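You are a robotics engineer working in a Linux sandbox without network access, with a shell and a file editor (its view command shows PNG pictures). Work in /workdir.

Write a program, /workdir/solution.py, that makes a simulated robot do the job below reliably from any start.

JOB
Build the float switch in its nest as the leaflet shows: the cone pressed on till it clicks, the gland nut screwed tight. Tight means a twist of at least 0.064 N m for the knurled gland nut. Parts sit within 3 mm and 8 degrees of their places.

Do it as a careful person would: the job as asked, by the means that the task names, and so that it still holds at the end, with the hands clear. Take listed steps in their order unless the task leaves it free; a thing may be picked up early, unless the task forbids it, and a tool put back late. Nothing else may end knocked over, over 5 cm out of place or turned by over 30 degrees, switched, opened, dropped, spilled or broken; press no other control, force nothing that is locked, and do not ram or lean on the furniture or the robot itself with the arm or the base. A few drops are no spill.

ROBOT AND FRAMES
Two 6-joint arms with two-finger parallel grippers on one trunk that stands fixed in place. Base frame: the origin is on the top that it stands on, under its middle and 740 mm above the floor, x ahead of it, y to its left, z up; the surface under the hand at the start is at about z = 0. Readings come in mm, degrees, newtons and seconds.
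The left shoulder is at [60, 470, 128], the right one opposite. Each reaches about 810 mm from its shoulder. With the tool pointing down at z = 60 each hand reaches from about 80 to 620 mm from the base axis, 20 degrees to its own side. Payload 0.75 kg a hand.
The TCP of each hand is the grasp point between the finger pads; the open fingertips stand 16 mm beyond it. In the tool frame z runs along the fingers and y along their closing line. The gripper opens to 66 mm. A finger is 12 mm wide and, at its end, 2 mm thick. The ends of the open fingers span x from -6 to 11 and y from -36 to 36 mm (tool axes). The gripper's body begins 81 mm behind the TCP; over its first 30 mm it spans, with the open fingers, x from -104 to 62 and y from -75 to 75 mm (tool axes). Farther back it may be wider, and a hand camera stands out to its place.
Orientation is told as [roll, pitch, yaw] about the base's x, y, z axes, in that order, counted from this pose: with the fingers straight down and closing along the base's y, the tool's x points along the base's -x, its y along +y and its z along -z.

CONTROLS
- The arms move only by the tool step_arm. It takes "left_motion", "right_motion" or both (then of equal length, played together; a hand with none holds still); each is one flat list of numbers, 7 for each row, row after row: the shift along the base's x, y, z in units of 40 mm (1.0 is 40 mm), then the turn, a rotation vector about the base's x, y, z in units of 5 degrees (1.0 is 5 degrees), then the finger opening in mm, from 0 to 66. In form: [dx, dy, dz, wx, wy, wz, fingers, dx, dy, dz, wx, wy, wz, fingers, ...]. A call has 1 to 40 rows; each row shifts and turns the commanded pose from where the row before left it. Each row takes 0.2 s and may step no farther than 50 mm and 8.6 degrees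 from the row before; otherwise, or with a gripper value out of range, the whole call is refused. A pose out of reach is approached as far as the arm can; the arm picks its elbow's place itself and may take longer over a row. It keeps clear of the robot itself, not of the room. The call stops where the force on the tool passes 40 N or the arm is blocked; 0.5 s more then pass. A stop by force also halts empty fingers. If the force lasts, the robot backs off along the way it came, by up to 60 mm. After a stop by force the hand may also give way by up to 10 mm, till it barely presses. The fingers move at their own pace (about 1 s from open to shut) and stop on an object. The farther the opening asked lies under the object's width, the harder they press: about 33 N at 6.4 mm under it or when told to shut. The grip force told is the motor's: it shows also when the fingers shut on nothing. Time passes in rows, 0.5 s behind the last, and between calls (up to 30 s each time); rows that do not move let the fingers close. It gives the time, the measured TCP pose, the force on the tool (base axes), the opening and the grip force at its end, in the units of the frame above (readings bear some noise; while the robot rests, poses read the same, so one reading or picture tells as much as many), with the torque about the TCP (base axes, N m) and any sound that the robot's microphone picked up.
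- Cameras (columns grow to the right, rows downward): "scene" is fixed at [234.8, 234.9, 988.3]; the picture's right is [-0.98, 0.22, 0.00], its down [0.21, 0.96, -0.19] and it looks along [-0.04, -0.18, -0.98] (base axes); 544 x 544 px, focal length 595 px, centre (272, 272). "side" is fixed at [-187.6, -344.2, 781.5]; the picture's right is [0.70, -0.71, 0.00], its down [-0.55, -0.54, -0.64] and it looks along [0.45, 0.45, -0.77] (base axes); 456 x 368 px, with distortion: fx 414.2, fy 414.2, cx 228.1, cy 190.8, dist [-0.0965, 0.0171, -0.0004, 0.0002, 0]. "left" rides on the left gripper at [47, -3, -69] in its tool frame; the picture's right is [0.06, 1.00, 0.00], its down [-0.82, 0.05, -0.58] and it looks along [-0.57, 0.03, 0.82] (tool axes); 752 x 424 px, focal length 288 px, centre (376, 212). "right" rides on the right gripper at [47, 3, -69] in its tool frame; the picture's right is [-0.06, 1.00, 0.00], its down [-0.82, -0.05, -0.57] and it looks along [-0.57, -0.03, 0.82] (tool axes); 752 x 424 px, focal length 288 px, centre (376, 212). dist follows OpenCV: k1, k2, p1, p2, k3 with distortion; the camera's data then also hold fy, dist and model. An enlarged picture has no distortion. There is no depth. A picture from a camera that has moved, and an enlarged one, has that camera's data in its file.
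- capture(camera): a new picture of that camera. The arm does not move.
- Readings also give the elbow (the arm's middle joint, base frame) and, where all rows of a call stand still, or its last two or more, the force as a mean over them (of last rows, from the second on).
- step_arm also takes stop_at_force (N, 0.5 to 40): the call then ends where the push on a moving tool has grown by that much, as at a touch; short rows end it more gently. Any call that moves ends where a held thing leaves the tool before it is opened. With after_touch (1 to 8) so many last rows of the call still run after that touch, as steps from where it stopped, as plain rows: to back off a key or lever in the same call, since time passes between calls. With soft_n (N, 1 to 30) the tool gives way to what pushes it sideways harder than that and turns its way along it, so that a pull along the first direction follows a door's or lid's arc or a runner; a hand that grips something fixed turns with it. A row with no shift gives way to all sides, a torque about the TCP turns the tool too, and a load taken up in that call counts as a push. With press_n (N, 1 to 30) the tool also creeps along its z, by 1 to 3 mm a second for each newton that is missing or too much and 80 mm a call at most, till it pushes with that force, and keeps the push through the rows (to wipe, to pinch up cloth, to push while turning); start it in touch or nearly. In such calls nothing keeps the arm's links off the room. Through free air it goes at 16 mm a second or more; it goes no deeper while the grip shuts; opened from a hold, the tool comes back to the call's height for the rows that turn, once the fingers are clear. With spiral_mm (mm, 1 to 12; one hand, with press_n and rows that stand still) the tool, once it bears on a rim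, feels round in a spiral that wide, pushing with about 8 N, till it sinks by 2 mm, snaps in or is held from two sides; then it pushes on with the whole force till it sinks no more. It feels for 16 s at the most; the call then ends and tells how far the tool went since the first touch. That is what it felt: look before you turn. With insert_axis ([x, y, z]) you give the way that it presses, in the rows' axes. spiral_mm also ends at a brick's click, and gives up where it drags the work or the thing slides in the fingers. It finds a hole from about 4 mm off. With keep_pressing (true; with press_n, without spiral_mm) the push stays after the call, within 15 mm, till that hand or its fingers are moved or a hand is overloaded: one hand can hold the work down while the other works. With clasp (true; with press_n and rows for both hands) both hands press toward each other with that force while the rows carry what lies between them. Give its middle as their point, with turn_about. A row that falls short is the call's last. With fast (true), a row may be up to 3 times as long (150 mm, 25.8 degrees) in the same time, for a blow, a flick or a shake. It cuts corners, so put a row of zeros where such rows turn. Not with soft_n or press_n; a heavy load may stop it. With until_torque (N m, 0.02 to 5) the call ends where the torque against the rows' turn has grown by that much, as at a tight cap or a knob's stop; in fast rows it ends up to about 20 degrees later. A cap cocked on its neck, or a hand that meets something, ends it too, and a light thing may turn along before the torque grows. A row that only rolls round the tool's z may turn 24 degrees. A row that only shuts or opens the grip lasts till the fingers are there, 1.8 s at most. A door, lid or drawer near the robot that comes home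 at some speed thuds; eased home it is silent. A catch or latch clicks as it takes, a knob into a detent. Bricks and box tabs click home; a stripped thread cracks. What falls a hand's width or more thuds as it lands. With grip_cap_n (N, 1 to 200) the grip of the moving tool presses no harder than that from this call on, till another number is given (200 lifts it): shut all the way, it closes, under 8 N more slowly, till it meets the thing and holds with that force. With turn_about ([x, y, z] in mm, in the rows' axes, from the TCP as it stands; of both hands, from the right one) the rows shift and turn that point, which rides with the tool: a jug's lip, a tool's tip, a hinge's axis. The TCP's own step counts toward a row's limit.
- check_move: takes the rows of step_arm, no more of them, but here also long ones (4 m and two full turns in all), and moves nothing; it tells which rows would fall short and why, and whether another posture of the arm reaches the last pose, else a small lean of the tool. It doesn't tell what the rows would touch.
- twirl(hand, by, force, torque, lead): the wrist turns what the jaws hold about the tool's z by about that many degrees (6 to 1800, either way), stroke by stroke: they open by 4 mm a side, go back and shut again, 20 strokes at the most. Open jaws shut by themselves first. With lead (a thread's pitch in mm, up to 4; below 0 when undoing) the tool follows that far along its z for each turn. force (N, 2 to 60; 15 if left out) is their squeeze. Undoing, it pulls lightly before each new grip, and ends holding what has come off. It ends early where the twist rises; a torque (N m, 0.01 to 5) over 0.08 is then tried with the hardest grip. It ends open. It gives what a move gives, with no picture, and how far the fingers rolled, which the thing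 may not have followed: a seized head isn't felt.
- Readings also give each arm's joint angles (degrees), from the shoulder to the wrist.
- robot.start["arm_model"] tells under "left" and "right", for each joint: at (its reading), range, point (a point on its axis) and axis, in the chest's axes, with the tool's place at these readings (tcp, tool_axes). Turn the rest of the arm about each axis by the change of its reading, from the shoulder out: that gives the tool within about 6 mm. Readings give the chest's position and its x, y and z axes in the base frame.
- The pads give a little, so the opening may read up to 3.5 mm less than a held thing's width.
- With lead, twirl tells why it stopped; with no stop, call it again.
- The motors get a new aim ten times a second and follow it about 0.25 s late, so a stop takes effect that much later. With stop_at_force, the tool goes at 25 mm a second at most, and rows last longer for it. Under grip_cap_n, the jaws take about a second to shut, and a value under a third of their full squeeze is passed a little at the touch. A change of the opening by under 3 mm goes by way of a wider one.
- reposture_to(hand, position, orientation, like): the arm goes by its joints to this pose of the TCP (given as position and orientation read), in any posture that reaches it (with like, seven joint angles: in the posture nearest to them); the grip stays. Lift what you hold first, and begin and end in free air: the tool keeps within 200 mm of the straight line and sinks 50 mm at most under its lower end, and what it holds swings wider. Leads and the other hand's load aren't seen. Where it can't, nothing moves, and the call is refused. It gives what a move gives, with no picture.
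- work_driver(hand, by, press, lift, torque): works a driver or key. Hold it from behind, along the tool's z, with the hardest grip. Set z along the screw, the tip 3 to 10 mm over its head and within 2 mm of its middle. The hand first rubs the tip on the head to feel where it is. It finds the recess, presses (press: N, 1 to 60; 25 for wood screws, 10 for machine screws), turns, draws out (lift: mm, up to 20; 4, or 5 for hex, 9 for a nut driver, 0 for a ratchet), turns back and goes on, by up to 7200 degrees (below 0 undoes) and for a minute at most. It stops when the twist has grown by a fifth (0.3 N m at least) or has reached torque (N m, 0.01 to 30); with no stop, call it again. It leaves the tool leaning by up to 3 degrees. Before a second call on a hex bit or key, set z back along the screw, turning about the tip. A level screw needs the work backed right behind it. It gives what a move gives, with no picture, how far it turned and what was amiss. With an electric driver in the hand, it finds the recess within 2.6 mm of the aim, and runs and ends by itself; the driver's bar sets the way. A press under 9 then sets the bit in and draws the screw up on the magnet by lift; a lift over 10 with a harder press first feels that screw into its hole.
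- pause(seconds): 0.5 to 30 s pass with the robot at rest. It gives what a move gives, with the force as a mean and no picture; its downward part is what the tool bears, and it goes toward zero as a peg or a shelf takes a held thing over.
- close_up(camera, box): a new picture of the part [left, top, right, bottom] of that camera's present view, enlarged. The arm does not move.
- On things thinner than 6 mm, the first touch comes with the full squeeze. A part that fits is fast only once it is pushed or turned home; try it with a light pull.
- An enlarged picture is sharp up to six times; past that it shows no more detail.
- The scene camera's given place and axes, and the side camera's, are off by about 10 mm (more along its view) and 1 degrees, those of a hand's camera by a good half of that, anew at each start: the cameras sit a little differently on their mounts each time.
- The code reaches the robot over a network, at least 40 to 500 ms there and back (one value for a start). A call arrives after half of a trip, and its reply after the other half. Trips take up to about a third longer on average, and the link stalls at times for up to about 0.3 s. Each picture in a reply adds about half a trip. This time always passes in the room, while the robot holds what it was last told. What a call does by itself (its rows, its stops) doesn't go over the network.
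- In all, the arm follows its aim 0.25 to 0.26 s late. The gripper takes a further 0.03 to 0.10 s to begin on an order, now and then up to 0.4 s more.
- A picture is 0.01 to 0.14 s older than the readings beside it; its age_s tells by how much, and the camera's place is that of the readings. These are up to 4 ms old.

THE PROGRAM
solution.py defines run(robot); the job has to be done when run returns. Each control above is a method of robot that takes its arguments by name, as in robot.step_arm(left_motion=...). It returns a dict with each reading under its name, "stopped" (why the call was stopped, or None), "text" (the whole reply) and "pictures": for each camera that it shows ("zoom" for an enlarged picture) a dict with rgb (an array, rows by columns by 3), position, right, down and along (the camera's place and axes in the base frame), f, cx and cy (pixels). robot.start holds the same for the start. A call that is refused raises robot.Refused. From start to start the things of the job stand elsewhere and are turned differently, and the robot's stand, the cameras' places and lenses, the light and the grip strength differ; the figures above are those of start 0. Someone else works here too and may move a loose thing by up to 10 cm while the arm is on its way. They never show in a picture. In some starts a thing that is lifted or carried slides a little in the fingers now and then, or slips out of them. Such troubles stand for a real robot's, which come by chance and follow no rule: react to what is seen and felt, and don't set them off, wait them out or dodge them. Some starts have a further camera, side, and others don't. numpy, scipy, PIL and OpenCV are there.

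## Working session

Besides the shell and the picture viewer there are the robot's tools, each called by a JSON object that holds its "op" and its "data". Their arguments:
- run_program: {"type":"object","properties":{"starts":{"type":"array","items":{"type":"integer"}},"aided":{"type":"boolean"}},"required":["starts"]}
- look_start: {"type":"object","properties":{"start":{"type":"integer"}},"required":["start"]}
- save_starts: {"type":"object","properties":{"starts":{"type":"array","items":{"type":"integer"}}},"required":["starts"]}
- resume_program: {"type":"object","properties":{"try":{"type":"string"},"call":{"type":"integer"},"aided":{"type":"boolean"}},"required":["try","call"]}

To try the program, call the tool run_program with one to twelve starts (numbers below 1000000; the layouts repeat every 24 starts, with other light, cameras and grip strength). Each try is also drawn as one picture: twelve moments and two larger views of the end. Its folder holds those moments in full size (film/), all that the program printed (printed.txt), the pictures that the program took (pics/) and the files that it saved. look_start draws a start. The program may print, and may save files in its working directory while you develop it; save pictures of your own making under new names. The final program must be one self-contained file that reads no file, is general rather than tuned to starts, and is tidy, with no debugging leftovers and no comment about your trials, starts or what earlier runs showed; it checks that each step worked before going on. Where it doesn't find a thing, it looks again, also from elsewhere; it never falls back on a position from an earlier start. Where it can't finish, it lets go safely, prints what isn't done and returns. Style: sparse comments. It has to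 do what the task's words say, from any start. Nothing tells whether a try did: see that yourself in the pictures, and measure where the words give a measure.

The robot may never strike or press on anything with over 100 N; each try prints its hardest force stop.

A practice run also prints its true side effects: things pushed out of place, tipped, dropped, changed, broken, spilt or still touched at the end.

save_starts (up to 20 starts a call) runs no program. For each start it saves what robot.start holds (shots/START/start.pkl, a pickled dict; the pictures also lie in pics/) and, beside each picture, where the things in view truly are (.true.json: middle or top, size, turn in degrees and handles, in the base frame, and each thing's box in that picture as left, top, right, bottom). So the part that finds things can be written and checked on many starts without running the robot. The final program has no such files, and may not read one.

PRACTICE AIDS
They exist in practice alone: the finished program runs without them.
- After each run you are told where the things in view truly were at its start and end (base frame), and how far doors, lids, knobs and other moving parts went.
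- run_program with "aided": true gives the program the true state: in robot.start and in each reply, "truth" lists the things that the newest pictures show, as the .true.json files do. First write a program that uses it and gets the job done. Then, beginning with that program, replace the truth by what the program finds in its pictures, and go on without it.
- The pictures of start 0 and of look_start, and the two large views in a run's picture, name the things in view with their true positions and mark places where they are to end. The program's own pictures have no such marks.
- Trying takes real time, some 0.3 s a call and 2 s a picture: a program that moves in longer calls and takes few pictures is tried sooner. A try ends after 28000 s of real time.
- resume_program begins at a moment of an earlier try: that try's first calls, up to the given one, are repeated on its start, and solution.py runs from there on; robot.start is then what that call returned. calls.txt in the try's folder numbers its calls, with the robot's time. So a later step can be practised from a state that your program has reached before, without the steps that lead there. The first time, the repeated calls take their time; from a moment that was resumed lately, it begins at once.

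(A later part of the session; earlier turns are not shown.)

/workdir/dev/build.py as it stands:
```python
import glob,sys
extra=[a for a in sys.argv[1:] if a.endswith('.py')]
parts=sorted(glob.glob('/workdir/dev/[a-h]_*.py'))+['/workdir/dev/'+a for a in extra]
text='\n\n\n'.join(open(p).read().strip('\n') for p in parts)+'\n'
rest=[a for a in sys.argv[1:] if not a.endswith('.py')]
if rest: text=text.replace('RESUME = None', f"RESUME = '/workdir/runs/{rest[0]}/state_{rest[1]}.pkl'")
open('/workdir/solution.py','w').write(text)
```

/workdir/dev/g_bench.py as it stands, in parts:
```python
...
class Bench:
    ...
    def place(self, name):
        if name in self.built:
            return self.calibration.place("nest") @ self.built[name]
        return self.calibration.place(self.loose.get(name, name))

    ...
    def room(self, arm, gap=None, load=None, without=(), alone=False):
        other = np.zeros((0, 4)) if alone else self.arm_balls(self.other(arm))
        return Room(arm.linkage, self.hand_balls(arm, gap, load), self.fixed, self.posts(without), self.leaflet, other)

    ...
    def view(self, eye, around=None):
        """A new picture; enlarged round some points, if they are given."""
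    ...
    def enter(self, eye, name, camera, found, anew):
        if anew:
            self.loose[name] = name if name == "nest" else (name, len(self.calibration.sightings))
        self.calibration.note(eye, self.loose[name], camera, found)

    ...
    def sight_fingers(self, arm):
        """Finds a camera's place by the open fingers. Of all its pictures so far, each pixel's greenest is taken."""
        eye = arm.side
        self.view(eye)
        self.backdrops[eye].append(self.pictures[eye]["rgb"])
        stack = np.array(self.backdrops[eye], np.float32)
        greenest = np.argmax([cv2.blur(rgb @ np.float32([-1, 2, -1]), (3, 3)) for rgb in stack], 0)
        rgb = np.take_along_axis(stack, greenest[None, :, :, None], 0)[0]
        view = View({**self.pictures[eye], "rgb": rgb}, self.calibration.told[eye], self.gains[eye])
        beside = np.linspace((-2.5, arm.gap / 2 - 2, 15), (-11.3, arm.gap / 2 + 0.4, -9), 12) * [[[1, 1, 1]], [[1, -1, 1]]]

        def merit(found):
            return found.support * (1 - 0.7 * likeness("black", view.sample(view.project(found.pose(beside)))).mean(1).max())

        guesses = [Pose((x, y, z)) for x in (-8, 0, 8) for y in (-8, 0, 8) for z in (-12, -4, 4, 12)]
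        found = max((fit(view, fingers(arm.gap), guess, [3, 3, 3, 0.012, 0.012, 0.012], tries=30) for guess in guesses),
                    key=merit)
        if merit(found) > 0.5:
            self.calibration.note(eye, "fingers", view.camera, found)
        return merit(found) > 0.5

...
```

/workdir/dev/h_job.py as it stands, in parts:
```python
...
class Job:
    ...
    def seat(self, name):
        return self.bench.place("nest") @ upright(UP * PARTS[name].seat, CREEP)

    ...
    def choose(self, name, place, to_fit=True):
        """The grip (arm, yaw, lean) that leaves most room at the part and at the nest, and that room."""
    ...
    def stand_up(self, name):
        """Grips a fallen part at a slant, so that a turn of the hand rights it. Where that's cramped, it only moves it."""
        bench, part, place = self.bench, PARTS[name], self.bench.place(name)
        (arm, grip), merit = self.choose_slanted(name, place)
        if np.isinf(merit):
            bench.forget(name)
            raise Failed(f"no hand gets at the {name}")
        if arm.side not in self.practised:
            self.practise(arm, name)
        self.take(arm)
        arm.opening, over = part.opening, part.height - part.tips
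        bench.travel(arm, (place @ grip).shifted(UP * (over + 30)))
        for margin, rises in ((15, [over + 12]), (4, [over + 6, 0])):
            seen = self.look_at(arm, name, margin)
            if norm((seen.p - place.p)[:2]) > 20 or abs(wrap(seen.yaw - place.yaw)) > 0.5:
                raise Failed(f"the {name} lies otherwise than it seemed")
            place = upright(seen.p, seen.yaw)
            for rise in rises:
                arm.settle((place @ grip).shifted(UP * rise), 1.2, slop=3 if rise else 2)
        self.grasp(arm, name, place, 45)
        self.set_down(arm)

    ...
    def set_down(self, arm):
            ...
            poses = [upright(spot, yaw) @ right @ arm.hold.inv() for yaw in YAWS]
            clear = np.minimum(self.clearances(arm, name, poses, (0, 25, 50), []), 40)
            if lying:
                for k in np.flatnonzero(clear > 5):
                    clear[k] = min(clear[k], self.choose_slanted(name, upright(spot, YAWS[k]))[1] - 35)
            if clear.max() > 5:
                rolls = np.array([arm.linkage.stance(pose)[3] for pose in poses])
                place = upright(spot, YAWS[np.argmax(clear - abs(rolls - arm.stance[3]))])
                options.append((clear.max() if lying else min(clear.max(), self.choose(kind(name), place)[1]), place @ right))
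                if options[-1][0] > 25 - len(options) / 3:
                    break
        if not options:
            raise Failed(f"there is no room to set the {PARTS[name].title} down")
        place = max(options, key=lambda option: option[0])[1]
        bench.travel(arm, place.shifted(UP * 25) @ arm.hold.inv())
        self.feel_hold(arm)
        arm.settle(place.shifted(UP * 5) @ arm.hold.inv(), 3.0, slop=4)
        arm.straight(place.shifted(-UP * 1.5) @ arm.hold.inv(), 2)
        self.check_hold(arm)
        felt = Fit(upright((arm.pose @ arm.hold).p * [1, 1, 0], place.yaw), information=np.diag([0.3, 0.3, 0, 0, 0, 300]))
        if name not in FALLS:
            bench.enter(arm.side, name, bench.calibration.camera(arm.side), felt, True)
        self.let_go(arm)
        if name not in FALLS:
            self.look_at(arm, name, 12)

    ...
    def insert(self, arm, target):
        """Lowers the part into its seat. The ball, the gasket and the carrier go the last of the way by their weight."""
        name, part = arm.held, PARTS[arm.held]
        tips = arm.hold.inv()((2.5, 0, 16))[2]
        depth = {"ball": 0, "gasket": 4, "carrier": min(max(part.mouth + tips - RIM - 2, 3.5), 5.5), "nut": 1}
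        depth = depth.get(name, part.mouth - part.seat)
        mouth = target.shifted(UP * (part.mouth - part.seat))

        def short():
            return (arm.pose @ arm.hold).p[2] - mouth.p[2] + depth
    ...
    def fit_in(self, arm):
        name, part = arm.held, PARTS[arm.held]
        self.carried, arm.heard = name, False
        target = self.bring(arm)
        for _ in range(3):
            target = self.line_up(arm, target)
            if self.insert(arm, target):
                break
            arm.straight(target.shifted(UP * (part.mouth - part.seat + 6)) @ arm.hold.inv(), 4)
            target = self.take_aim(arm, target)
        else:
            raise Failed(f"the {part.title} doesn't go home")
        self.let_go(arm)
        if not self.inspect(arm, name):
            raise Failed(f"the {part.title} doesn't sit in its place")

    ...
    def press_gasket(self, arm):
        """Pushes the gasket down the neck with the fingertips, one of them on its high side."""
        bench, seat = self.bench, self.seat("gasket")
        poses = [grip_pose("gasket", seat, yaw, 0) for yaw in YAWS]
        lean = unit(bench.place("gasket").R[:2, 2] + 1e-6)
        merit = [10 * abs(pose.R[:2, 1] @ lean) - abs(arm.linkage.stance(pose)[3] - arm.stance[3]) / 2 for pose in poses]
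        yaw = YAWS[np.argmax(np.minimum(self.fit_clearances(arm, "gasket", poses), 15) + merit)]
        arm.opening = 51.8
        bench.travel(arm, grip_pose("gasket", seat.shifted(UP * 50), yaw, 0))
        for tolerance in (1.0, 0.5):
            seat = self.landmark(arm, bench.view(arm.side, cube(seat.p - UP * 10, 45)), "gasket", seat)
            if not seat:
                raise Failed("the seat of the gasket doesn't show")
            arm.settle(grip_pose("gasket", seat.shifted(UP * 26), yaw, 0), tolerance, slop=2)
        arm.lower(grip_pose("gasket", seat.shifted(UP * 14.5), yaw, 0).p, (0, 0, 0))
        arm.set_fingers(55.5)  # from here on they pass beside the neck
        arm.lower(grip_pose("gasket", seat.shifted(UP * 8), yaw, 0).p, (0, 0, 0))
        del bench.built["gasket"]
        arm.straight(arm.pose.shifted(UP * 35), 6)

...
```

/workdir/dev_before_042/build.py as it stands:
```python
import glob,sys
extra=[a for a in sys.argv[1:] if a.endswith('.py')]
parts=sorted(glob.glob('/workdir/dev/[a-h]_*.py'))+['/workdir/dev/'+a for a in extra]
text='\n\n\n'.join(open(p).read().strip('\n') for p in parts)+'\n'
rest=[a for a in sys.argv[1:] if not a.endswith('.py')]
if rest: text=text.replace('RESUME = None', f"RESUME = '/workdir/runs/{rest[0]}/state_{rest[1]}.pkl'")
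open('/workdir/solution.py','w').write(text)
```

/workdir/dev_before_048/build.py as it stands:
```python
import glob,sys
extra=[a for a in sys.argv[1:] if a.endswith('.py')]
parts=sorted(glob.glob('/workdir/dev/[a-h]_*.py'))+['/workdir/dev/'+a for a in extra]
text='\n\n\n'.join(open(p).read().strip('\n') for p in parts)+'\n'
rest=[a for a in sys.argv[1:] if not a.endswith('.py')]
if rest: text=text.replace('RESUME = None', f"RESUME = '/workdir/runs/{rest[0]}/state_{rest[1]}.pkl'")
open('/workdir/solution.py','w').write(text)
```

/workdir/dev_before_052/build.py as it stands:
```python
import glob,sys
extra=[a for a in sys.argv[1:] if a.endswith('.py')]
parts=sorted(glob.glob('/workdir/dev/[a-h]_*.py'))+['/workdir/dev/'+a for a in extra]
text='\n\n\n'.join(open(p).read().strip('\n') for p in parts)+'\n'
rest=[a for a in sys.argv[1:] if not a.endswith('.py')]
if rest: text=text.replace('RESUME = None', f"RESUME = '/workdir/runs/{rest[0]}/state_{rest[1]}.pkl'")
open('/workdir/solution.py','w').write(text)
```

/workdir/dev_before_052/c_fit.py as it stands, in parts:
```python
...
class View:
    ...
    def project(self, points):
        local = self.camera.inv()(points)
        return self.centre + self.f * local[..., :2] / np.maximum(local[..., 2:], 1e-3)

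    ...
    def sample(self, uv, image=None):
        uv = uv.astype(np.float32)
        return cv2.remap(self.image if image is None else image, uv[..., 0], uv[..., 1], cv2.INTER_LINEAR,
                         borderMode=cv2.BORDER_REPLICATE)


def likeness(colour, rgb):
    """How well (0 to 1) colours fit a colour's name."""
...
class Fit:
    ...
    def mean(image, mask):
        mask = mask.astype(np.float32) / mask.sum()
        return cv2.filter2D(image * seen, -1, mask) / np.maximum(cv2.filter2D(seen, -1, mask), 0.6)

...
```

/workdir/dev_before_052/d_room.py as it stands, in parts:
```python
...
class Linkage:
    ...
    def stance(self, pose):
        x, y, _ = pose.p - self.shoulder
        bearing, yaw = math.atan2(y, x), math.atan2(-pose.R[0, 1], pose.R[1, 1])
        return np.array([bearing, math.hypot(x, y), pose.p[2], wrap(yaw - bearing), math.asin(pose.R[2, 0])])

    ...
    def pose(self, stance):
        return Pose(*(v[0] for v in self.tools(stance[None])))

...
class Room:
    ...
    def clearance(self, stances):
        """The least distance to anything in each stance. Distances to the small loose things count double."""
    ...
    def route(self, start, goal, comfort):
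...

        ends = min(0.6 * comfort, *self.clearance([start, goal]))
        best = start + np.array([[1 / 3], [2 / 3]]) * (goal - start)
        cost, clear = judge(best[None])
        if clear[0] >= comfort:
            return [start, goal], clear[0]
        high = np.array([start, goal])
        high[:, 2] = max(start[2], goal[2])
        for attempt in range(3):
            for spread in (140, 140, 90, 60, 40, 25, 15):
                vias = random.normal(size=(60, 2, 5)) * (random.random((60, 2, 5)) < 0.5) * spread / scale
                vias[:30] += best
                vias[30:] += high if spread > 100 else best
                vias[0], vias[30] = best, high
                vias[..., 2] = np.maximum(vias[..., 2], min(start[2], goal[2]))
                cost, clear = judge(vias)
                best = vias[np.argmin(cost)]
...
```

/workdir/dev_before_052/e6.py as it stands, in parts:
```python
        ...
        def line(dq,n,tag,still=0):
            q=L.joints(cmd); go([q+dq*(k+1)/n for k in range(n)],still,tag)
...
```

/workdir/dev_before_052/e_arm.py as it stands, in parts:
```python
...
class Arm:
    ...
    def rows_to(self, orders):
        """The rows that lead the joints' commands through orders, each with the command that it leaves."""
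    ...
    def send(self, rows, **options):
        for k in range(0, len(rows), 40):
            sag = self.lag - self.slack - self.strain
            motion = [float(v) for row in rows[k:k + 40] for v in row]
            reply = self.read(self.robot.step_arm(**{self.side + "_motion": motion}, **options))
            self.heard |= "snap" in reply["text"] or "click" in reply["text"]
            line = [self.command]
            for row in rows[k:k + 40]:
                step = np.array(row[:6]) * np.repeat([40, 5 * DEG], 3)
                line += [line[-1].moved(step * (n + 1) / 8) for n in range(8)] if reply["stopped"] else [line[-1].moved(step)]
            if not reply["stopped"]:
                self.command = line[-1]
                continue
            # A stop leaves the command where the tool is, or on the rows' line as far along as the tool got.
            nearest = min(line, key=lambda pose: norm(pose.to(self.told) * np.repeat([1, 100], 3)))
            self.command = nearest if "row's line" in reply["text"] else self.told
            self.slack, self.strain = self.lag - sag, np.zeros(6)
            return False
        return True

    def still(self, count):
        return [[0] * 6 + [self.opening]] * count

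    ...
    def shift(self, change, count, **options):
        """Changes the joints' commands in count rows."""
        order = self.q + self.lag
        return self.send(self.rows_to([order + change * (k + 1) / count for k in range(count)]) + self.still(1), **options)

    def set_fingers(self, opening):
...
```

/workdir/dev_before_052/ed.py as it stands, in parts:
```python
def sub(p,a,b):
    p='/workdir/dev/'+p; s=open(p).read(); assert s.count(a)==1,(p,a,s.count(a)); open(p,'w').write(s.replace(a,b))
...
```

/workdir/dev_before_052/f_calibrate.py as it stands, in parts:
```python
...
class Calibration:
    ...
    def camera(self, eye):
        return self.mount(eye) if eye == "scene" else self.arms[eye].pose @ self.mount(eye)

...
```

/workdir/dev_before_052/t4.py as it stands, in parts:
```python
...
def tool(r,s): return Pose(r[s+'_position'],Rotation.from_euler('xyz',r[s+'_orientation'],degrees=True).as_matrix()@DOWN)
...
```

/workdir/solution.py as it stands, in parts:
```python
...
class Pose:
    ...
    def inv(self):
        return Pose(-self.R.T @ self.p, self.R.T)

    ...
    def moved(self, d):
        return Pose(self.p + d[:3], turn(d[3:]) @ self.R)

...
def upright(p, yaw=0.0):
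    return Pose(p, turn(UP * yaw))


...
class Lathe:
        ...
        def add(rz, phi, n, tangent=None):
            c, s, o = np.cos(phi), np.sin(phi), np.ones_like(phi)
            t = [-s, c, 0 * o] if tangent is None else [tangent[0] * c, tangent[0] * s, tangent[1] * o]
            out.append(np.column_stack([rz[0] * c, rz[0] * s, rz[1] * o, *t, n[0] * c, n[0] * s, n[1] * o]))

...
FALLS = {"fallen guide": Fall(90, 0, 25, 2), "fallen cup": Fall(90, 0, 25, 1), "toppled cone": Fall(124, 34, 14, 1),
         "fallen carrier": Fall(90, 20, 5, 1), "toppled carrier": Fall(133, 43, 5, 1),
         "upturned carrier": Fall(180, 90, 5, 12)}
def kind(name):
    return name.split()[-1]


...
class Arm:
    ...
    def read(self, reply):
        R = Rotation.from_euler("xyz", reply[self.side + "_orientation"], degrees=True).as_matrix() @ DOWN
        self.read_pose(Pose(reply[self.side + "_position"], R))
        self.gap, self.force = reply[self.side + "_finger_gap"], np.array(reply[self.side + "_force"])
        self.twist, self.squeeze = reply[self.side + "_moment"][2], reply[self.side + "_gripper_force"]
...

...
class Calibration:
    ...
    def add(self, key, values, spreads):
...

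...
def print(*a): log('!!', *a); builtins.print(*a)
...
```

{"op": "run_program", "data": {"starts": [400,404,408,410], "aided": true}}

```text
start 400: the program ran to its end; ended at 300 s after 199 calls; force stops 0; side effects: none; picture: runs/059_start400/film.png
truly, at the start (base frame, mm): float cup middle [155.0, -76.0, 25.0], turned -41.0 degrees; ball guide middle [-36.0, -226.0, 25.0], turned 136.0 degrees; steel ball middle [40.0, -91.0, 10.0], turned -3.0 degrees; microswitch carrier middle [183.0, -301.0, 13.0], turned -25.0 degrees; float gasket middle [74.0, 219.0, 4.0], turned 102.0 degrees; float cone middle [135.0, 309.0, 30.0], turned 11.0 degrees; knurled gland nut middle [20.0, 141.0, 11.0], turned 65.0 degrees; ball rest middle [150.0, -220.0, 6.0], turned 90.0 degrees
truly, at the end (base frame, mm): 
Mishap: the guide isn't where it was. Trying again.
Mishap: the guide isn't where it was. Trying again.
[('guide', 14.0, 90)]
Mishap: the ball guide had fallen over. Trying again.

start 404: the program ran to its end; ended at 207 s after 100 calls; force stops 0; side effects: none; picture: runs/059_start404/film.png
truly, at the start (base frame, mm): float cup middle [400.0, 392.0, 25.0], turned -139.0 degrees; ball guide middle [208.0, 226.0, 25.0], turned -116.0 degrees; steel ball middle [384.0, 135.0, 10.0], turned 48.0 degrees; microswitch carrier middle [380.0, 200.0, 13.0], turned 28.0 degrees; float gasket middle [58.0, 108.0, 4.0], turned -97.0 degrees; float cone middle [-107.0, -45.0, 30.0], turned 77.0 degrees; knurled gland nut middle [126.0, 34.0, 11.0], turned -170.0 degrees; ball rest middle [332.0, 332.0, 6.0], turned -135.0 degrees; leaflet middle [293.0, -134.0, 133.0], turned -143.0 degrees
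truly, at the end (base frame, mm): float cup middle [400.0, 392.0, 25.0], turned -139.0 degrees; ball guide middle [303.0, 174.0, 25.0], turned -106.0 degrees; steel ball middle [384.0, 135.0, 10.0], turned 48.0 degrees; microswitch carrier middle [380.0, 200.0, 13.0], turned 28.0 degrees; float gasket middle [58.0, 108.0, 4.0], turned -97.0 degrees; float cone middle [-107.0, -45.0, 30.0], turned 77.0 degrees; knurled gland nut middle [126.0, 34.0, 11.0], turned -170.0 degrees; ball rest middle [332.0, 332.0, 6.0], turned -135.0 degrees; leaflet middle [293.0, -134.0, 133.0], turned -143.0 degrees
[('guide', 25.0, 0)]

start 408: the program ran to its end; ended at 191 s after 100 calls; force stops 0; side effects: none; picture: runs/059_start408/film.png
truly, at the start (base frame, mm): float cup middle [230.0, -70.0, 25.0], turned -125.0 degrees; ball guide middle [137.0, 66.0, 25.0], turned 42.0 degrees; steel ball middle [304.0, -17.0, 10.0], turned 100.0 degrees; microswitch carrier middle [237.0, -256.0, 13.0], turned -131.0 degrees; float gasket middle [90.0, 181.0, 4.0], turned -6.0 degrees; float cone middle [-107.0, 162.0, 30.0], turned 99.0 degrees; knurled gland nut middle [98.0, -134.0, 11.0], turned -139.0 degrees; ball rest middle [332.0, -191.0, 6.0], turned 135.0 degrees; leaflet middle [-70.0, -174.0, 133.0], turned 134.0 degrees
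truly, at the end (base frame, mm): 
[('guide', 14.0, 90)]
Mishap: the ball guide had fallen over. Trying again.

start 410: the program ran to its end; ended at 199 s after 106 calls; force stops 0; side effects: none; picture: runs/059_start410/film.png
truly, at the start (base frame, mm): float cup middle [253.0, 269.0, 25.0], turned 128.0 degrees; ball guide middle [229.0, 423.0, 25.0], turned -123.0 degrees; steel ball middle [212.0, 292.0, 10.0], turned -10.0 degrees; microswitch carrier middle [273.0, 378.0, 13.0], turned -13.0 degrees; float gasket middle [130.0, 229.0, 4.0], turned 150.0 degrees; float cone middle [6.0, 195.0, 30.0], turned -67.0 degrees; knurled gland nut middle [103.0, 4.0, 11.0], turned -49.0 degrees; leaflet middle [362.0, -52.0, 133.0], turned -149.0 degrees; ball rest middle [332.0, 332.0, 6.0], turned -135.0 degrees
truly, at the end (base frame, mm): float cup middle [253.0, 269.0, 25.0], turned 128.0 degrees; ball guide middle [298.0, 74.0, 25.0], turned -39.0 degrees; steel ball middle [212.0, 292.0, 10.0], turned -10.0 degrees; microswitch carrier middle [273.0, 378.0, 13.0], turned -13.0 degrees; float gasket middle [130.0, 229.0, 4.0], turned 150.0 degrees; float cone middle [6.0, 195.0, 30.0], turned -67.0 degrees; knurled gland nut middle [103.0, 4.0, 11.0], turned -49.0 degrees; leaflet middle [362.0, -52.0, 133.0], turned -149.0 degrees; ball rest middle [332.0, 332.0, 6.0], turned -135.0 degrees
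[('guide', 14.0, 90)]
Mishap: the fallen guide isn't where it was. Trying again.
Mishap: the ball guide had fallen over. Trying again.
```

```bash
cd /workdir; for s in 400 408; do grep -v -e '^   \[' -e '  T ' runs/059_start$s/log.txt | tail -2 | cut -c1-150; grep '^   \[' runs/059_start$s/log.txt | tail -1; done; sed -n 60,224p dev/a_geom.py
```

```text
set_fingers(32.50) -> None gap 32.6 sq 0.2 F [0.4 2.  1.4] z 52.2 #197(+1) t298
set_down(left) -> None  #199(+9) t300
   [91] guide sup 0.82 n 253 loc 0.65 at [199.18  76.14   0.51] tilt [0.08 0.11] yaw -0
set_fingers(32.50) -> None gap 32.5 sq 0.2 F [0.6 2.2 5.4] z 53.7 #98(+1) t189
set_down(right) -> None  #100(+9) t191
   [38] guide sup 0.66 n 293 loc 0.42 at [ 150.36 -175.27    1.02] tilt [ 0.1  -0.17] yaw 10
        return Pose(self.R @ other.p + self.p, self.R @ other.R)

    def __call__(self, points):
        return np.asarray(points, float) @ self.R.T + self.p

    def inv(self):
        return Pose(-self.R.T @ self.p, self.R.T)

    def shifted(self, d):
        return Pose(self.p + d, self.R)

    def moved(self, d):
        return Pose(self.p + d[:3], turn(d[3:]) @ self.R)

    def to(self, other):
        return np.r_[other.p - self.p, unturn(other.R @ self.R.T)]

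    @property
    def yaw(self):
        return math.atan2(self.R[1, 0], self.R[0, 0])


def upright(p, yaw=0.0):
    return Pose(p, turn(UP * yaw))


def pointing_down(p, yaw, lean=0.0):
    return Pose(p, turn(UP * yaw) @ DOWN @ turn((0, lean, 0)))


class Lathe:
    """A solid of revolution. Its closed profile (r, z) runs anticlockwise; smooth corners show only in outline."""

    def __init__(self, colour, profile, smooth=()):
        self.colour = colour
        self.a = np.array(profile, float)
        self.b = np.roll(self.a, -1, 0)
        self.normal = unit((self.b - self.a)[:, ::-1] * [1, -1])
        self.corner = unit(self.normal + np.roll(self.normal, 1, 0))
        self.smooth = smooth

    def edges(self, eye, step):
        """Points, tangents and outward normals of the creases and of the outline seen from eye."""
        out = []

        def add(rz, phi, n, tangent=None):
            c, s, o = np.cos(phi), np.sin(phi), np.ones_like(phi)
            t = [-s, c, 0 * o] if tangent is None else [tangent[0] * c, tangent[0] * s, tangent[1] * o]
            out.append(np.column_stack([rz[0] * c, rz[0] * s, rz[1] * o, *t, n[0] * c, n[0] * s, n[1] * o]))

        for i in np.flatnonzero(self.a[:, 0]):
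            count = max(12, int(2 * math.pi * self.a[i, 0] / step))
            phi = np.arange(count) * 2 * math.pi / count
            if i in self.smooth:
                sight = np.column_stack([eye[0] * np.cos(phi) + eye[1] * np.sin(phi), eye[2] + 0 * phi]) - self.a[i]
                phi = phi[(sight @ self.normal[i]) * (sight @ self.normal[i - 1]) < 0]
            add(self.a[i], phi, self.corner[i])
        far, bearing = max(math.hypot(eye[0], eye[1]), 1e-6), math.atan2(eye[1], eye[0])
        for a, b, n in zip(self.a, self.b, self.normal):
            if n[0] < 0.05:
                continue
            cos = (n @ a - n[1] * eye[2]) / (n[0] * far)
            if abs(cos) < 1:
                count = max(1, int(norm(b - a) / step))
                rz = (a + np.outer((np.arange(count) + 0.5) / count, b - a)).T
                for side in (-1, 1):
                    add(rz, np.full(count, bearing + side * math.acos(cos)), n, unit(b - a))
        return np.vstack(out)

    def depth(self, eye, rays):
        """How far each ray runs until it meets the solid."""
        best = np.full(len(rays), np.inf)
        dz, dd, od = rays[:, 2], (rays[:, :2] ** 2).sum(1), rays[:, :2] @ eye[:2]
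        oo = eye[:2] @ eye[:2]
        with np.errstate(all="ignore"):
            for (r0, z0), (r1, z1) in zip(self.a, self.b):
                if z0 == z1:
                    t = (z0 - eye[2]) / dz
                    rr = oo + 2 * od * t + dd * t * t
                    hit = (rr >= min(r0, r1) ** 2) & (rr <= max(r0, r1) ** 2)
                    best = np.where(hit & (t > 0) & (t < best), t, best)
                elif r0 or r1:
                    k = (r1 - r0) / (z1 - z0)
                    r = r0 + k * (eye[2] - z0)
                    qa, qb = dd - (k * dz) ** 2, od - r * k * dz
                    root = np.sqrt(qb * qb - qa * (oo - r * r))
                    for t in ((-qb - root) / qa, (-qb + root) / qa):
                        z = eye[2] + t * dz
                        hit = (z >= min(z0, z1)) & (z <= max(z0, z1))
                        best = np.where(hit & (t > 0) & (t < best), t, best)
        return best


class Sphere:
    def __init__(self, colour, radius, height):
        self.colour, self.radius, self.middle = colour, radius, UP * height

    def edges(self, eye, step):
        d = eye - self.middle
        k = self.radius / norm(d)
        phi = np.arange(0, 2 * math.pi, step / self.radius)
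        R = swing(UP, unit(d))
        n = np.column_stack([np.cos(phi), np.sin(phi), 0 * phi]) * math.sqrt(1 - k * k) + UP * k
        t = np.column_stack([-np.sin(phi), np.cos(phi), 0 * phi])
        return np.hstack([self.middle + n @ R.T * self.radius, t @ R.T, n @ R.T])

    def depth(self, eye, rays):
        along = rays @ (self.middle - eye)
        inside = along ** 2 - norm(self.middle - eye) ** 2 + self.radius ** 2
        return np.where(inside > 0, along - np.sqrt(np.abs(inside)), np.inf)


class Block:
    """The convex hull of some corners; lines names the corner pairs that show as edges."""

    def __init__(self, colour, corners, lines=()):
        self.colour, self.corners, self.lines = colour, np.array(corners, float), lines
        self.planes = np.unique(ConvexHull(self.corners).equations.round(6), axis=0)

    def edges(self, eye, step):
        out = [np.zeros((0, 9))]
        for i, j in self.lines:
            a, b = self.corners[i], self.corners[j]
            count = max(2, int(norm(b - a) / step))
            faces = np.abs(self.planes @ np.r_[(a + b) / 2, 1]) < 1e-3
            rest = np.r_[unit(b - a), unit(self.planes[faces, :3].sum(0))]
            out.append(np.hstack([a + np.outer((np.arange(count) + 0.5) / count, b - a), np.tile(rest, (count, 1))]))
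        return np.vstack(out)

    def depth(self, eye, rays):
        slope = rays @ self.planes[:, :3].T
        t = -(self.planes @ np.r_[eye, 1]) / np.where(np.abs(slope) < 1e-9, 1e-9, slope)
        enter = np.where(slope < -1e-9, t, -np.inf).max(1)
        leave = np.where(slope >= -1e-9, t, np.inf).min(1)
        return np.where((enter < leave) & (enter > 0), enter, np.inf)


class Placed:
    """A solid in another pose."""

    def __init__(self, solid, pose):
        self.colour, self.solid, self.pose = solid.colour, solid, pose

    def edges(self, eye, step):
        edges = self.solid.edges(self.pose.inv()(eye), step)
        return np.hstack([self.pose(edges[:, :3]), edges[:, 3:6] @ self.pose.R.T, edges[:, 6:] @ self.pose.R.T])

    def depth(self, eye, rays):
        return self.solid.depth(self.pose.inv()(eye), rays @ self.pose.R)


def box(colour, x, y, z0, z1, lines=None):
    corners = [(sx * x, sy * y, z) for z in (z0, z1) for sx, sy in ((-1, -1), (1, -1), (1, 1), (-1, 1))]
    every = [(i, (i + 1) % 4) for i in range(4)] + [(i + 4, (i + 1) % 4 + 4) for i in range(4)]
    return Block(colour, corners, every + [(i, i + 4) for i in range(4)] if lines is None else lines)


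def depth_of(things, eye, rays):
    """Distance along each ray to the nearest of things, a list of (solids, pose)."""
    best = np.full(len(rays), np.inf)
    for solids, pose in things:
        local_eye, local_rays = pose.inv()(eye), rays @ pose.R
        for solid in solids:
            best = np.minimum(best, solid.depth(local_eye, local_rays))
    return best
```

```bash
cd /workdir; cat dev/c_fit.py dev/f_calibrate.py
```

```text
# ---------------------------------------------------------------- pictures

def ramp(x, low, high):
    return np.clip((x - low) / (high - low), 0, 1)


class View:
    """A picture with its camera. Colours are scaled so that the bench mat looks the same in any light."""
    MAT = np.array([62.0, 118.0, 86.0])

    def __init__(self, picture, camera=None, gain=None):
        self.camera = camera or self.told_camera(picture)
        self.f = float(picture["f"])
        self.centre = np.array([picture["cx"], picture["cy"]], float) - 0.5
        raw = np.asarray(picture["rgb"], np.float32)
        self.size = np.array(raw.shape[1::-1])
        self.gain = self.mat_gain(raw) if gain is None else gain
        self.image = cv2.GaussianBlur(raw, (0, 0), 0.7) * np.float32(1 if self.gain is None else self.gain)

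    @staticmethod
    def told_camera(picture):
        u, _, v = np.linalg.svd(np.column_stack([picture[k] for k in ("right", "down", "along")]))
        return Pose(picture["position"], u @ v)

    @classmethod
    def mat_gain(cls, raw):
        small = cv2.blur(raw, (5, 5))[::4, ::4].reshape(-1, 3)
        green = small[(small[:, 1] > 1.3 * small[:, 0]) & (small[:, 1] > 1.08 * small[:, 2]) & (small[:, 1] > 25)]
        return cls.MAT / np.median(green, 0) if len(green) > 0.15 * len(small) else None

    def project(self, points):
        local = self.camera.inv()(points)
        return self.centre + self.f * local[..., :2] / np.maximum(local[..., 2:], 1e-3)

    def rays(self, uv):
        xy = (np.asarray(uv, float) - self.centre) / self.f
        return unit(np.concatenate([xy, np.ones_like(xy[..., :1])], -1)) @ self.camera.R.T

    def on_level(self, uv, z):
        rays = self.rays(uv)
        return self.camera.p + rays * (z - self.camera.p[2]) / rays[..., 2:]

    def within(self, uv, margin=0):
        return ((uv >= margin) & (uv <= self.size - 1 - margin)).all(-1)

    def scale(self, point):
        """Pixels per mm at a point."""
        return self.f / max(self.camera.inv()(point)[2], 1.0)

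    def sample(self, uv, image=None):
        uv = uv.astype(np.float32)
        return cv2.remap(self.image if image is None else image, uv[..., 0], uv[..., 1], cv2.INTER_LINEAR,
                         borderMode=cv2.BORDER_REPLICATE)


def likeness(colour, rgb):
    """How well (0 to 1) colours fit a colour's name."""
    r, g, b = rgb[..., 0] + 4, rgb[..., 1] + 4, rgb[..., 2] + 4
    if colour == "orange":
        return ramp(r / g, 1.1, 1.35) * ramp(r / b, 1.5, 2.2)
    if colour == "blue":
        return ramp(b / r, 1.5, 2.0) * ramp(b / g, 1.2, 1.5)
    if colour == "tan":
        return ramp(r / b, 1.3, 1.55) * ramp(r / g, 1.35, 1.22) * ramp(r / g, 0.95, 1.05)
    if colour == "dark":
        return ramp(g - r, 42, 15) * ramp(g, 105, 75) * ramp(b / r, 2.0, 1.6) * ramp(r / b, 1.9, 1.45)
    mat = ramp(g / r, 1.25, 1.55) * ramp(g / b, 1.05, 1.2)
    if colour == "mat":
        return mat
    plain = (1 - mat) * ramp(r / b, 1.9, 1.45) * ramp(b / r, 2.0, 1.55)
    if colour == "black":
        return ramp(g, 85, 55) * np.maximum(plain, ramp(g, 45, 30) * ramp(r / b, 1.9, 1.45) * ramp(b / r, 2.0, 1.55))
    if colour == "white":
        return plain * ramp(g, 90, 150)
    return plain


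class Fit:
    def __init__(self, pose, support=0.0, count=0, information=None):
        self.pose, self.support, self.count, self.information = pose, support, count, information


def visible_edges(view, solids, pose, hiders, spacing):
    """Edge points in view: place, pixel, pixel normal, colour, and whether the thing lies on either side."""
    eye = pose.inv()(view.camera.p)
    step = spacing / view.scale(pose.p)
    parts = [solid.edges(eye, step) for solid in solids]
    colours = np.concatenate([[solid.colour] * len(part) for solid, part in zip(solids, parts)])
    edges = np.vstack(parts)
    points = pose(edges[:, :3])
    uv = view.project(points)
    along = view.project(points + 0.1 * edges[:, 3:6] @ pose.R.T) - uv
    lifted = points + 0.15 * edges[:, 6:] @ pose.R.T - view.camera.p
    far = np.linalg.norm(lifted, axis=1)
    keep = view.within(uv, 3) & (np.linalg.norm(along, axis=1) > 0.02 * view.scale(pose.p))
    keep[keep] = depth_of([(solids, pose), *hiders], view.camera.p, unit(lifted[keep])) > far[keep] - 0.1
    points, uv, colours, far = points[keep], uv[keep], colours[keep], far[keep]
    normal = unit(along[keep][:, ::-1] * [1, -1])
    own, free = [], np.ones(len(uv), bool)
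    for side in (-2.0, 2.0):
        rays = view.rays(uv + side * normal)
        own.append(np.isfinite(depth_of([(solids, pose)], view.camera.p, rays)))
        free &= depth_of(hiders, view.camera.p, rays) > far - 1
    return points[free], uv[free], normal[free], colours[free], np.column_stack(own)[free]


def edge_candidates(view, uv, normal, colours, own, reach, best=4):
    """For each edge point the offsets and weights of the likeliest picture edges along its normal."""
    offsets = np.arange(-reach - 3, reach + 4, dtype=float)
    tangent = normal[:, ::-1] * [1, -1]
    line = uv[:, None] + offsets[:, None] * normal[:, None]
    profile = sum(view.sample(line + k * tangent[:, None]) for k in (-2.4, -0.8, 0.8, 2.4)) / 4
    slope = np.linalg.norm(profile[:, 2:] - profile[:, :-2], axis=2)
    left, mid, right = slope[:, 1:-3], slope[:, 2:-2], slope[:, 3:-1]
    weight = mid ** 2 / (mid ** 2 + 12.0 ** 2) * ((mid >= left) & (mid > right)) * view.within(line[:, 3:-3], 1)
    sides = profile[:, :-6], profile[:, 6:]
    for colour in set(colours):
        rows = colours == colour
        like = [likeness(colour, side[rows]) for side in sides]
        mat = [likeness("mat", side[rows]) for side in sides]
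        factor = 0.1 + 0.9 * np.maximum(*like)
        for k in (0, 1):
            factor = factor * np.where(own[rows, k, None], 1 - 0.8 * mat[k], 1 - 0.5 * like[k])
        weight[rows] *= factor
    place = offsets[3:-3] + np.clip((left - right) / (2 * np.minimum(left + right - 2 * mid, -1e-6)), -0.5, 0.5)
    order = np.argsort(-weight, axis=1)[:, :best]
    return np.take_along_axis(place, order, 1), np.take_along_axis(weight, order, 1)


def pixel_jacobian(view, points, normal, origin):
    local = view.camera.inv()(points)
    push = np.column_stack([normal, -(normal * local[:, :2]).sum(1) / local[:, 2]]) * view.f / local[:, 2:]
    push = push @ view.camera.R.T
    return np.hstack([push, np.cross(points - origin, push)])


def fit(view, solids, guess, spread, hiders=(), tries=40):
    """Fits a shape to the edges in a picture. spread is the guess's doubt: 3 shifts (mm), 3 turns (rad)."""
    spread = np.array(spread, float)
    prior = np.diag(1 / spread ** 2)
    pose, result = guess, Fit(guess)
    random = np.random.default_rng(0)
    for stage in range(4):
        points, uv, normal, colours, own = visible_edges(view, solids, pose, hiders, 5.0)
        if len(uv) < 12:
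            return Fit(guess)
        J = pixel_jacobian(view, points, normal, pose.p)
        doubt = np.percentile(np.linalg.norm(J * spread, axis=1), 80)
        reach = int(np.clip(2.2 * doubt, 5, 70)) if stage == 0 else (8, 4, 4)[stage - 1]
        place, weight = edge_candidates(view, uv, normal, colours, own, reach, 6 if stage == 0 else 3)
        back = pose.to(guess)
        steps = np.zeros((tries if stage == 0 else 1, 6))
        steps[1:] = random.normal(size=(len(steps) - 1, 6)) * spread
        outer = (J[:, :, None] * J[:, None]).reshape(-1, 36)
        for width in np.geomspace(max(reach / 5, 1.2), 1.5 if stage == 0 else 0.8, 10 if stage == 0 else 5):
            miss = place - (steps @ J.T)[:, :, None]
            w = weight * np.exp(-0.5 * (miss / width) ** 2)
            w /= w.sum(2, keepdims=True) + 0.1
            information = (w.sum(2) @ outer).reshape(-1, 6, 6) / (3 * width) ** 2
            pull = (w * place).sum(2) @ J / (3 * width) ** 2 + prior @ back
            steps = np.linalg.solve(information + prior, pull[..., None])[..., 0]
        miss = place - (steps @ J.T)[:, :, None]
        match = (weight * np.exp(-0.5 * (miss / 1.3) ** 2)).max(2)
        k = np.argmax(match.sum(1) - (((steps - back) / spread) ** 2).sum(1))
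        pose = pose.moved(steps[k])
        result = Fit(pose, float(match[k].mean()), len(uv), information[k])
    return result


def refit(view, solids, guess, narrow, wide, hiders, enough):
    """Fits a shape close to the guess, unless it clearly fits better farther off."""
    near, far = (fit(view, solids, guess, spread, hiders, 80) for spread in (narrow, wide))

    def merit(found):
        return found.support * min(found.count / (0.9 * near.count + 1), 1)

    for step in np.random.default_rng(0).normal(size=(24, 6)) * wide * [1, 1, 1, 2, 2, 2]:
        if max(near.support, merit(far)) >= enough:
            break
        far = max(far, fit(view, solids, far.pose.moved(step), wide, hiders, 80), key=merit)
    return far if merit(far) > near.support + 0.1 else near


def locate(view, solids, guess, reach, hiders=()):
    """Slides a shape's coloured silhouette up to reach mm across the picture; gives the best pose and its score."""
    edges = np.vstack([solid.edges(guess.inv()(view.camera.p), 4.0)[:, :3] for solid in solids])
    outline = view.project(guess(edges))
    low, high = outline.min(0), outline.max(0)
    cell = max((high - low).max() / 60, 0.7)
    scale = view.scale(guess.p) / cell
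    band, shift = max(2, int(4 * scale)), int(math.ceil(reach * scale))
    pad = band + shift + 1
    u, v = (low[k] + cell * np.arange(-pad, (high - low)[k] / cell + pad) for k in (0, 1))
    grid = np.stack(np.meshgrid(u, v), -1)
    rgb = view.sample(grid, cv2.blur(view.image, (int(cell) | 1,) * 2))
    seen = view.within(grid)
    if hiders:
        seen &= (depth_of(hiders, view.camera.p, view.rays(grid).reshape(-1, 3)) > norm(guess.p - view.camera.p)
                 ).reshape(seen.shape)
    inner = grid[shift:len(v) - shift, shift:len(u) - shift]
    rays = view.rays(inner).reshape(-1, 3)
    depths = np.array([depth_of([([solid], guess)], view.camera.p, rays).reshape(inner.shape[:2]) for solid in solids])
    body = np.isfinite(depths.min(0))
    rim = ndimage.binary_dilation(body, iterations=band) & ~body

    def total(image, mask):
        return cv2.matchTemplate((image * seen).astype(np.float32), mask.astype(np.float32), cv2.TM_CCORR)

    def area(mask):
        return np.maximum(total(1, mask), 0.4 * mask.sum() + 1e-6)

    like = [likeness(solid.colour, rgb) for solid in solids]
    inside = sum(total(image, body & (depths.argmin(0) == k)) for k, image in enumerate(like)) / area(body)
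    score = inside - 0.7 * total(like[0], rim) / area(rim)
    row, column = np.unravel_index(np.argmax(score), score.shape)
    middle = guess(edges.mean(0))
    ray = view.rays(view.project(middle) + cell * np.array([column - shift, row - shift]))
    axis = guess.R[:, 2] if abs(guess.R[:, 2] @ ray) > 0.4 else UP
    spot = view.camera.p + ray * ((middle - view.camera.p) @ axis) / (ray @ axis)
    return guess.shifted(spot - middle), float(score[row, column])


def find_leaflet(view):
    """Searches, coarse to fine, for the face with paper inside its edges and mat outside."""
    evidence = (likeness("white", view.image) - likeness("mat", view.image)).astype(np.float32)
    across, up = np.linspace(-190, 190, 12), np.linspace(20, 280, 6)
    best = np.zeros(3)
    for reach, step, span, notch, band in ((700, 28, 180, 8, 26), (32, 8, 8, 2, 12), (8, 2, 2, 0.5, 6)):
        inside = [leaflet_face(across, [band]), leaflet_face([band - 210, 210 - band], up),
                  leaflet_face(across[1::3], up[1:4])]
        outside = [leaflet_face(across, [-2 * band]), leaflet_face([-210 - band, 210 + band], up)]
        points = np.vstack(inside + outside)
        signs = np.where(np.arange(len(points)) < sum(map(len, inside)), 1.0, -1.0)
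        shifts = np.arange(-reach, reach + 1, step)
        spots = np.stack(np.meshgrid(shifts, shifts, [0]), -1).reshape(-1, 3) + [*best[:2], 0]
        options = []
        for yaw in best[2] + np.arange(-span, span + notch, notch) * DEG:
            uv = view.project(spots[:, None] + upright((0, 0, 0), yaw)(points))
            scores = (view.sample(uv, evidence) * view.within(uv)) @ signs / len(signs)
            options.append((scores.max(), *spots[scores.argmax(), :2], yaw))
        score, *best = max(options)
    return upright((*best[:2], 0), best[2]), score


def blobs(view, colour, level, inner, outer, blind):
    """Spots on the bench, best first, where a disc or ring of a colour lies with mat around it."""
    cell = 2.5 if outer < 40 else 5.0
    grid = np.stack(np.meshgrid(np.arange(-450, 750, cell), np.arange(-750, 750, cell), [level]), -1)[:, :, 0]
    uv = view.project(grid)
    blur = max(0.4 * cell * view.scale(view.on_level(view.centre, 0)), 0.3)
    rgb = view.sample(uv, cv2.GaussianBlur(view.image, (0, 0), blur))
    seen = (view.within(uv) & (view.sample(uv, blind) == 0)).astype(np.float32)
    like, mat = likeness(colour, rgb), likeness("mat", rgb)
    size = math.ceil((1.3 * outer + 14) / cell)
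    r = cell * np.hypot(*np.mgrid[-size:size + 1, -size:size + 1])

    def mean(image, mask):
        mask = mask.astype(np.float32) / mask.sum()
        return cv2.filter2D(image * seen, -1, mask) / np.maximum(cv2.filter2D(seen, -1, mask), 0.6)

    score = mean(like, (r >= inner) & (r <= outer)) * (0.2 + 0.8 * mean(mat, (r > 1.3 * outer + 5) & (r <= size * cell)))
    if inner:
        score *= mean(mat, r < inner - 6)
    peaks = (score == ndimage.maximum_filter(score, int(outer / cell) * 2 + 3)) & (score > 0.12)
    order = np.argsort(-score[peaks])
    return list(zip(grid[peaks][order] * [1, 1, 0], score[peaks][order]))


# ---------------------------------------------------------------- self-calibration

class Calibration:
    """Fits the cameras' places, the joints' zero offsets and the things' places to all sightings so far."""
    FLOOR = {"scene": (0.7, 0.7, 3, 0.01, 0.01, 0.005), "hand": (0.6, 0.6, 0.8, 0.005, 0.005, 0.005),
             "fingers": (0.2, 0.2, 0.4, 0.004, 0.004, 0.004)}

    def __init__(self, arms, pictures):
        self.arms = {arm.side: arm for arm in arms}
        self.told = {"scene": View.told_camera(pictures["scene"])}
        self.values, self.spreads, self.slots, self.sightings = np.zeros(0), np.zeros(0), {}, []
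        self.add("scene", np.zeros(6), [10, 10, 15] + [1.0 * DEG] * 3)
        for arm in arms:
            self.told[arm.side] = arm.told.inv() @ View.told_camera(pictures[arm.side])
            self.add(arm.side, np.zeros(6), [5] * 3 + [0.6 * DEG] * 3)
            self.add((arm.side, "joints"), np.zeros(6), [2.0 * DEG] * 6)

    def add(self, key, values, spreads):
        self.slots[key] = slice(len(self.values), len(self.values) + len(values))
        self.values, self.spreads = np.r_[self.values, values], np.r_[self.spreads, spreads]
        self.covariance = np.diag(self.spreads ** 2)

    def mount(self, eye):
        return self.told[eye].moved(self.values[self.slots[eye]])

    def camera(self, eye):
        return self.mount(eye) if eye == "scene" else self.arms[eye].pose @ self.mount(eye)

    def place(self, key):
        if key not in self.slots:
            return Pose()
        x, y, yaw = self.values[self.slots[key]]
        return upright((x, y, 0), yaw)

    def linearise(self, eye, q, key, relative):
        """A sighting's misfit, and how that changes with the values."""
        J = np.zeros((6, len(self.values)))
        tool = Pose()
        if q is not None:
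            tool, axes, places = self.arms[eye].linkage.chain(q + self.values[self.slots[eye, "joints"]])
        camera = tool @ self.mount(eye)
        seen = camera @ relative
        J[:, self.slots[eye]] = np.block([[tool.R, np.cross(tool.R.T, seen.p - camera.p).T], [np.zeros((3, 3)), tool.R]])
        if q is not None:
            J[:, self.slots[eye, "joints"]] = np.hstack([np.cross(axes, seen.p - places), axes]).T
        place = self.place(key)
        if key in self.slots:
            J[[0, 1, 5], self.slots[key]] = -np.eye(3)
        if key not in ("nest", "fingers"):
            place, J[5] = upright(place.p, seen.yaw), 0
        return place.to(seen), J

    def doubt(self, eye, key):
        """How far from its place (3 shifts, 3 turns) a thing may show in a camera."""
        q = None if eye == "scene" else self.arms[eye].q
        _, J = self.linearise(eye, q, key, self.camera(eye).inv() @ self.place(key))
        return np.sqrt(np.diag(J @ self.covariance @ J.T) + np.square(self.FLOOR["hand"]))

    def note(self, eye, key, camera, found):
        """Adds a sighting. That of the fingers is made in the tool's frame, and takes the place of an older one."""
        kind = "scene" if eye == "scene" else "fingers" if key == "fingers" else "hand"
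        self.sightings = [s for s in self.sightings if not (s[0] == eye and s[2] == key == "fingers")]
        if key not in self.slots and key not in ("fingers", "mast"):
            self.add(key, [*found.pose.p[:2], found.pose.yaw], [np.inf] * 3)
        noise = np.linalg.inv(found.information + np.diag([1e-4] * 3 + [1.0] * 3)) + np.diag(np.square(self.FLOOR[kind]))
        q = self.arms[eye].q if kind == "hand" else None
        self.sightings.append((eye, q, key, camera.inv() @ found.pose, np.linalg.inv(noise)))
        for step in range(5):
            H, pull = np.diag(self.spreads ** -2.0 + 1e-9), -self.values / self.spreads ** 2
            for k, (*sighting, weight) in enumerate(self.sightings):
                misfit, J = self.linearise(*sighting)
                if step or k + 1 < len(self.sightings):
                    weight = weight / (1 + misfit @ weight @ misfit / 20)
                H += J.T @ weight @ J
                pull -= J.T @ weight @ misfit
            self.covariance = np.linalg.inv(H)
            self.values = self.values + self.covariance @ pull
        for side, arm in self.arms.items():
            arm.offsets = self.values[self.slots[side, "joints"]]
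```

```bash
cd /workdir; python3 dev/build.py; awk 'length>120 {print FILENAME": "FNR": "length}' dev/[a-h]_*.py; python3 - <<'EOF'
import ast,re
s=open('solution.py').read(); t=ast.parse(s)
names=set()
for n in ast.walk(t):
    if isinstance(n,(ast.FunctionDef,ast.ClassDef)): names.add(n.name)
    if isinstance(n,ast.Name) and isinstance(n.ctx,ast.Store): names.add(n.id)
    if isinstance(n,ast.Attribute) and isinstance(n.ctx,ast.Store): names.add(n.attr)
    if isinstance(n,ast.alias): names.add((n.asname or n.name))
print([n for n in names if len(re.findall(r'\b'+n+r'\b',s))<2])
for f in ast.walk(t):
    if isinstance(f,ast.FunctionDef):
        st={n.id for n in ast.walk(f) if isinstance(n,ast.Name) and isinstance(n.ctx,ast.Store)}|{a.arg for a in f.args.args}
        ld={n.id for n in ast.walk(f) if isinstance(n,ast.Name) and isinstance(n.ctx,ast.Load)}
        u=st-ld-{'_','self','cls'}
        if u: print(f.name,u)
EOF
wc -l solution.py
```

```text
dev/c_fit.py: 262: 121
dev/e_arm.py: 63: 126
dev/e_arm.py: 167: 123
dev/f_calibrate.py: 43: 121
dev/f_calibrate.py: 65: 121
dev/g_bench.py: 198: 123
dev/g_bench.py: 201: 125
dev/h_job.py: 210: 123
dev/h_job.py: 284: 126
dev/h_job.py: 295: 122
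dev/h_job.py: 360: 121
dev/h_job.py: 416: 121
dev/h_job.py: 439: 125
['__matmul__', '__call__']
edges {'eye'}
route {'attempt'}
1935 solution.py
```

```bash
cd /workdir; cat > /tmp/e.py <<'EOF'
exec(open('/workdir/dev/ed.py').read())
sub('c_fit.py','''    score = mean(like, (r >= inner) & (r <= outer)) * (0.2 + 0.8 * mean(mat, (r > 1.3 * outer + 5) & (r <= size * cell)))
''','''    around = (r > 1.3 * outer + 5) & (r <= size * cell)
    score = mean(like, (r >= inner) & (r <= outer)) * (0.2 + 0.8 * mean(mat, around))
''')
sub('e_arm.py','''                line += [line[-1].moved(step * (n + 1) / 8) for n in range(8)] if reply["stopped"] else [line[-1].moved(step)]
''','''                count = 8 if reply["stopped"] else 1
                line += [line[-1].moved(step * (n + 1) / count) for n in range(count)]
''')
sub('e_arm.py','''        order = self.q + self.lag
        return self.send(self.rows_to([order + change * (k + 1) / count for k in range(count)]) + self.still(1), **options)
''','''        orders = [self.q + self.lag + change * (k + 1) / count for k in range(count)]
        return self.send(self.rows_to(orders) + self.still(1), **options)
''')
sub('f_calibrate.py','''        J[:, self.slots[eye]] = np.block([[tool.R, np.cross(tool.R.T, seen.p - camera.p).T], [np.zeros((3, 3)), tool.R]])
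''','''        J[:, self.slots[eye]] = np.block([[tool.R, np.cross(tool.R.T, seen.p - camera.p).T],
                                          [np.zeros((3, 3)), tool.R]])
''')
sub('f_calibrate.py','''        kind = "scene" if eye''','''        sort = "scene" if eye''')
sub('f_calibrate.py','''        noise = np.linalg.inv(found.information + np.diag([1e-4] * 3 + [1.0] * 3)) + np.diag(np.square(self.FLOOR[kind]))
        q = self.arms[eye].q if kind == "hand" else None
''','''        noise = np.linalg.inv(found.information + np.diag([1e-4] * 3 + [1.0] * 3))
        noise += np.diag(np.square(self.FLOOR[sort]))
        q = self.arms[eye].q if sort == "hand" else None
''')
sub('g_bench.py','''        beside = np.linspace((-2.5, arm.gap / 2 - 2, 15), (-11.3, arm.gap / 2 + 0.4, -9), 12) * [[[1, 1, 1]], [[1, -1, 1]]]

        def merit(found):
            return found.support * (1 - 0.7 * likeness("black", view.sample(view.project(found.pose(beside)))).mean(1).max())
''','''        edge = np.linspace((-2.5, arm.gap / 2 - 2, 15), (-11.3, arm.gap / 2 + 0.4, -9), 12)

        def merit(found):
            beside = view.sample(view.project(found.pose([edge, edge * [1, -1, 1]])))
            return found.support * (1 - 0.7 * likeness("black", beside).mean(1).max())
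''')
f='h_job.py'
sub(f,'''"""Grips a fallen part at a slant, so that a turn of the hand rights it. Where that's cramped, it only moves it."""''','''"""Grips a fallen part at a slant, so that a turn of the hand rights it, or moves it to where that works."""''')
sub(f,'''                options.append((clear.max() if lying else min(clear.max(), self.choose(kind(name), place)[1]), place @ right))
                if options[-1][0] > 25 - len(options) / 3:
''','''                room = clear.max() if lying else min(clear.max(), self.choose(kind(name), place)[1])
                options.append((room, place @ right))
                if room > 25 - len(options) / 3:
''')
sub(f,'''        felt = Fit(upright((arm.pose @ arm.hold).p * [1, 1, 0], place.yaw), information=np.diag([0.3, 0.3, 0, 0, 0, 300]))
        if name not in FALLS:
            bench.enter(''','''        if name not in FALLS:
            felt = Fit(upright((arm.pose @ arm.hold).p * [1, 1, 0], place.yaw), 1, 0, np.diag([0.3, 0.3, 0, 0, 0, 300]))
            bench.enter(''')
sub(f,'''"""Lowers the part into its seat. The ball, the gasket and the carrier go the last of the way by their weight."""''','''"""Lowers the part into its seat. Ball, gasket and carrier go the last of the way by their weight."""''')
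sub(f,'''        merit = [10 * abs(pose.R[:2, 1] @ lean) - abs(arm.linkage.stance(pose)[3] - arm.stance[3]) / 2 for pose in poses]
''','''        merit = [10 * abs(p.R[:2, 1] @ lean) - abs(arm.linkage.stance(p)[3] - arm.stance[3]) / 2 for p in poses]
''')
sub(f,'''        for _ in range(3):
            clear = self.bench.room(arm).clearance(stances)
            wish = np.min([abs(stances[:, 3] - roll) for roll in taken], 0) if taken else -abs(stances[:, 3] - arm.stance[3])
            k = np.argmax(np.where(clear > 20, np.minimum(wish, 1.5), clear - 100))
            taken.append(stances[k, 3])
''','''        rolls = stances[:, 3]
        for _ in range(3):
            clear = self.bench.room(arm).clearance(stances)
            wish = np.min([abs(rolls - roll) for roll in taken], 0) if taken else -abs(rolls - arm.stance[3])
            k = np.argmax(np.where(clear > 20, np.minimum(wish, 1.5), clear - 100))
            taken.append(rolls[k])
''')
sub('d_room.py','for attempt in range(3):','for _ in range(3):')
EOF
python3 /tmp/e.py; python3 dev/build.py; awk 'length>120 {print FILENAME": "FNR": "length}' dev/[a-h]_*.py; python3 -c "import ast;ast.parse(open('solution.py').read())"; cp -r dev dev_before_060; md5sum solution.py
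```

```text
f69575fb1d505aaafb15e15b72ab94a0  solution.py
```

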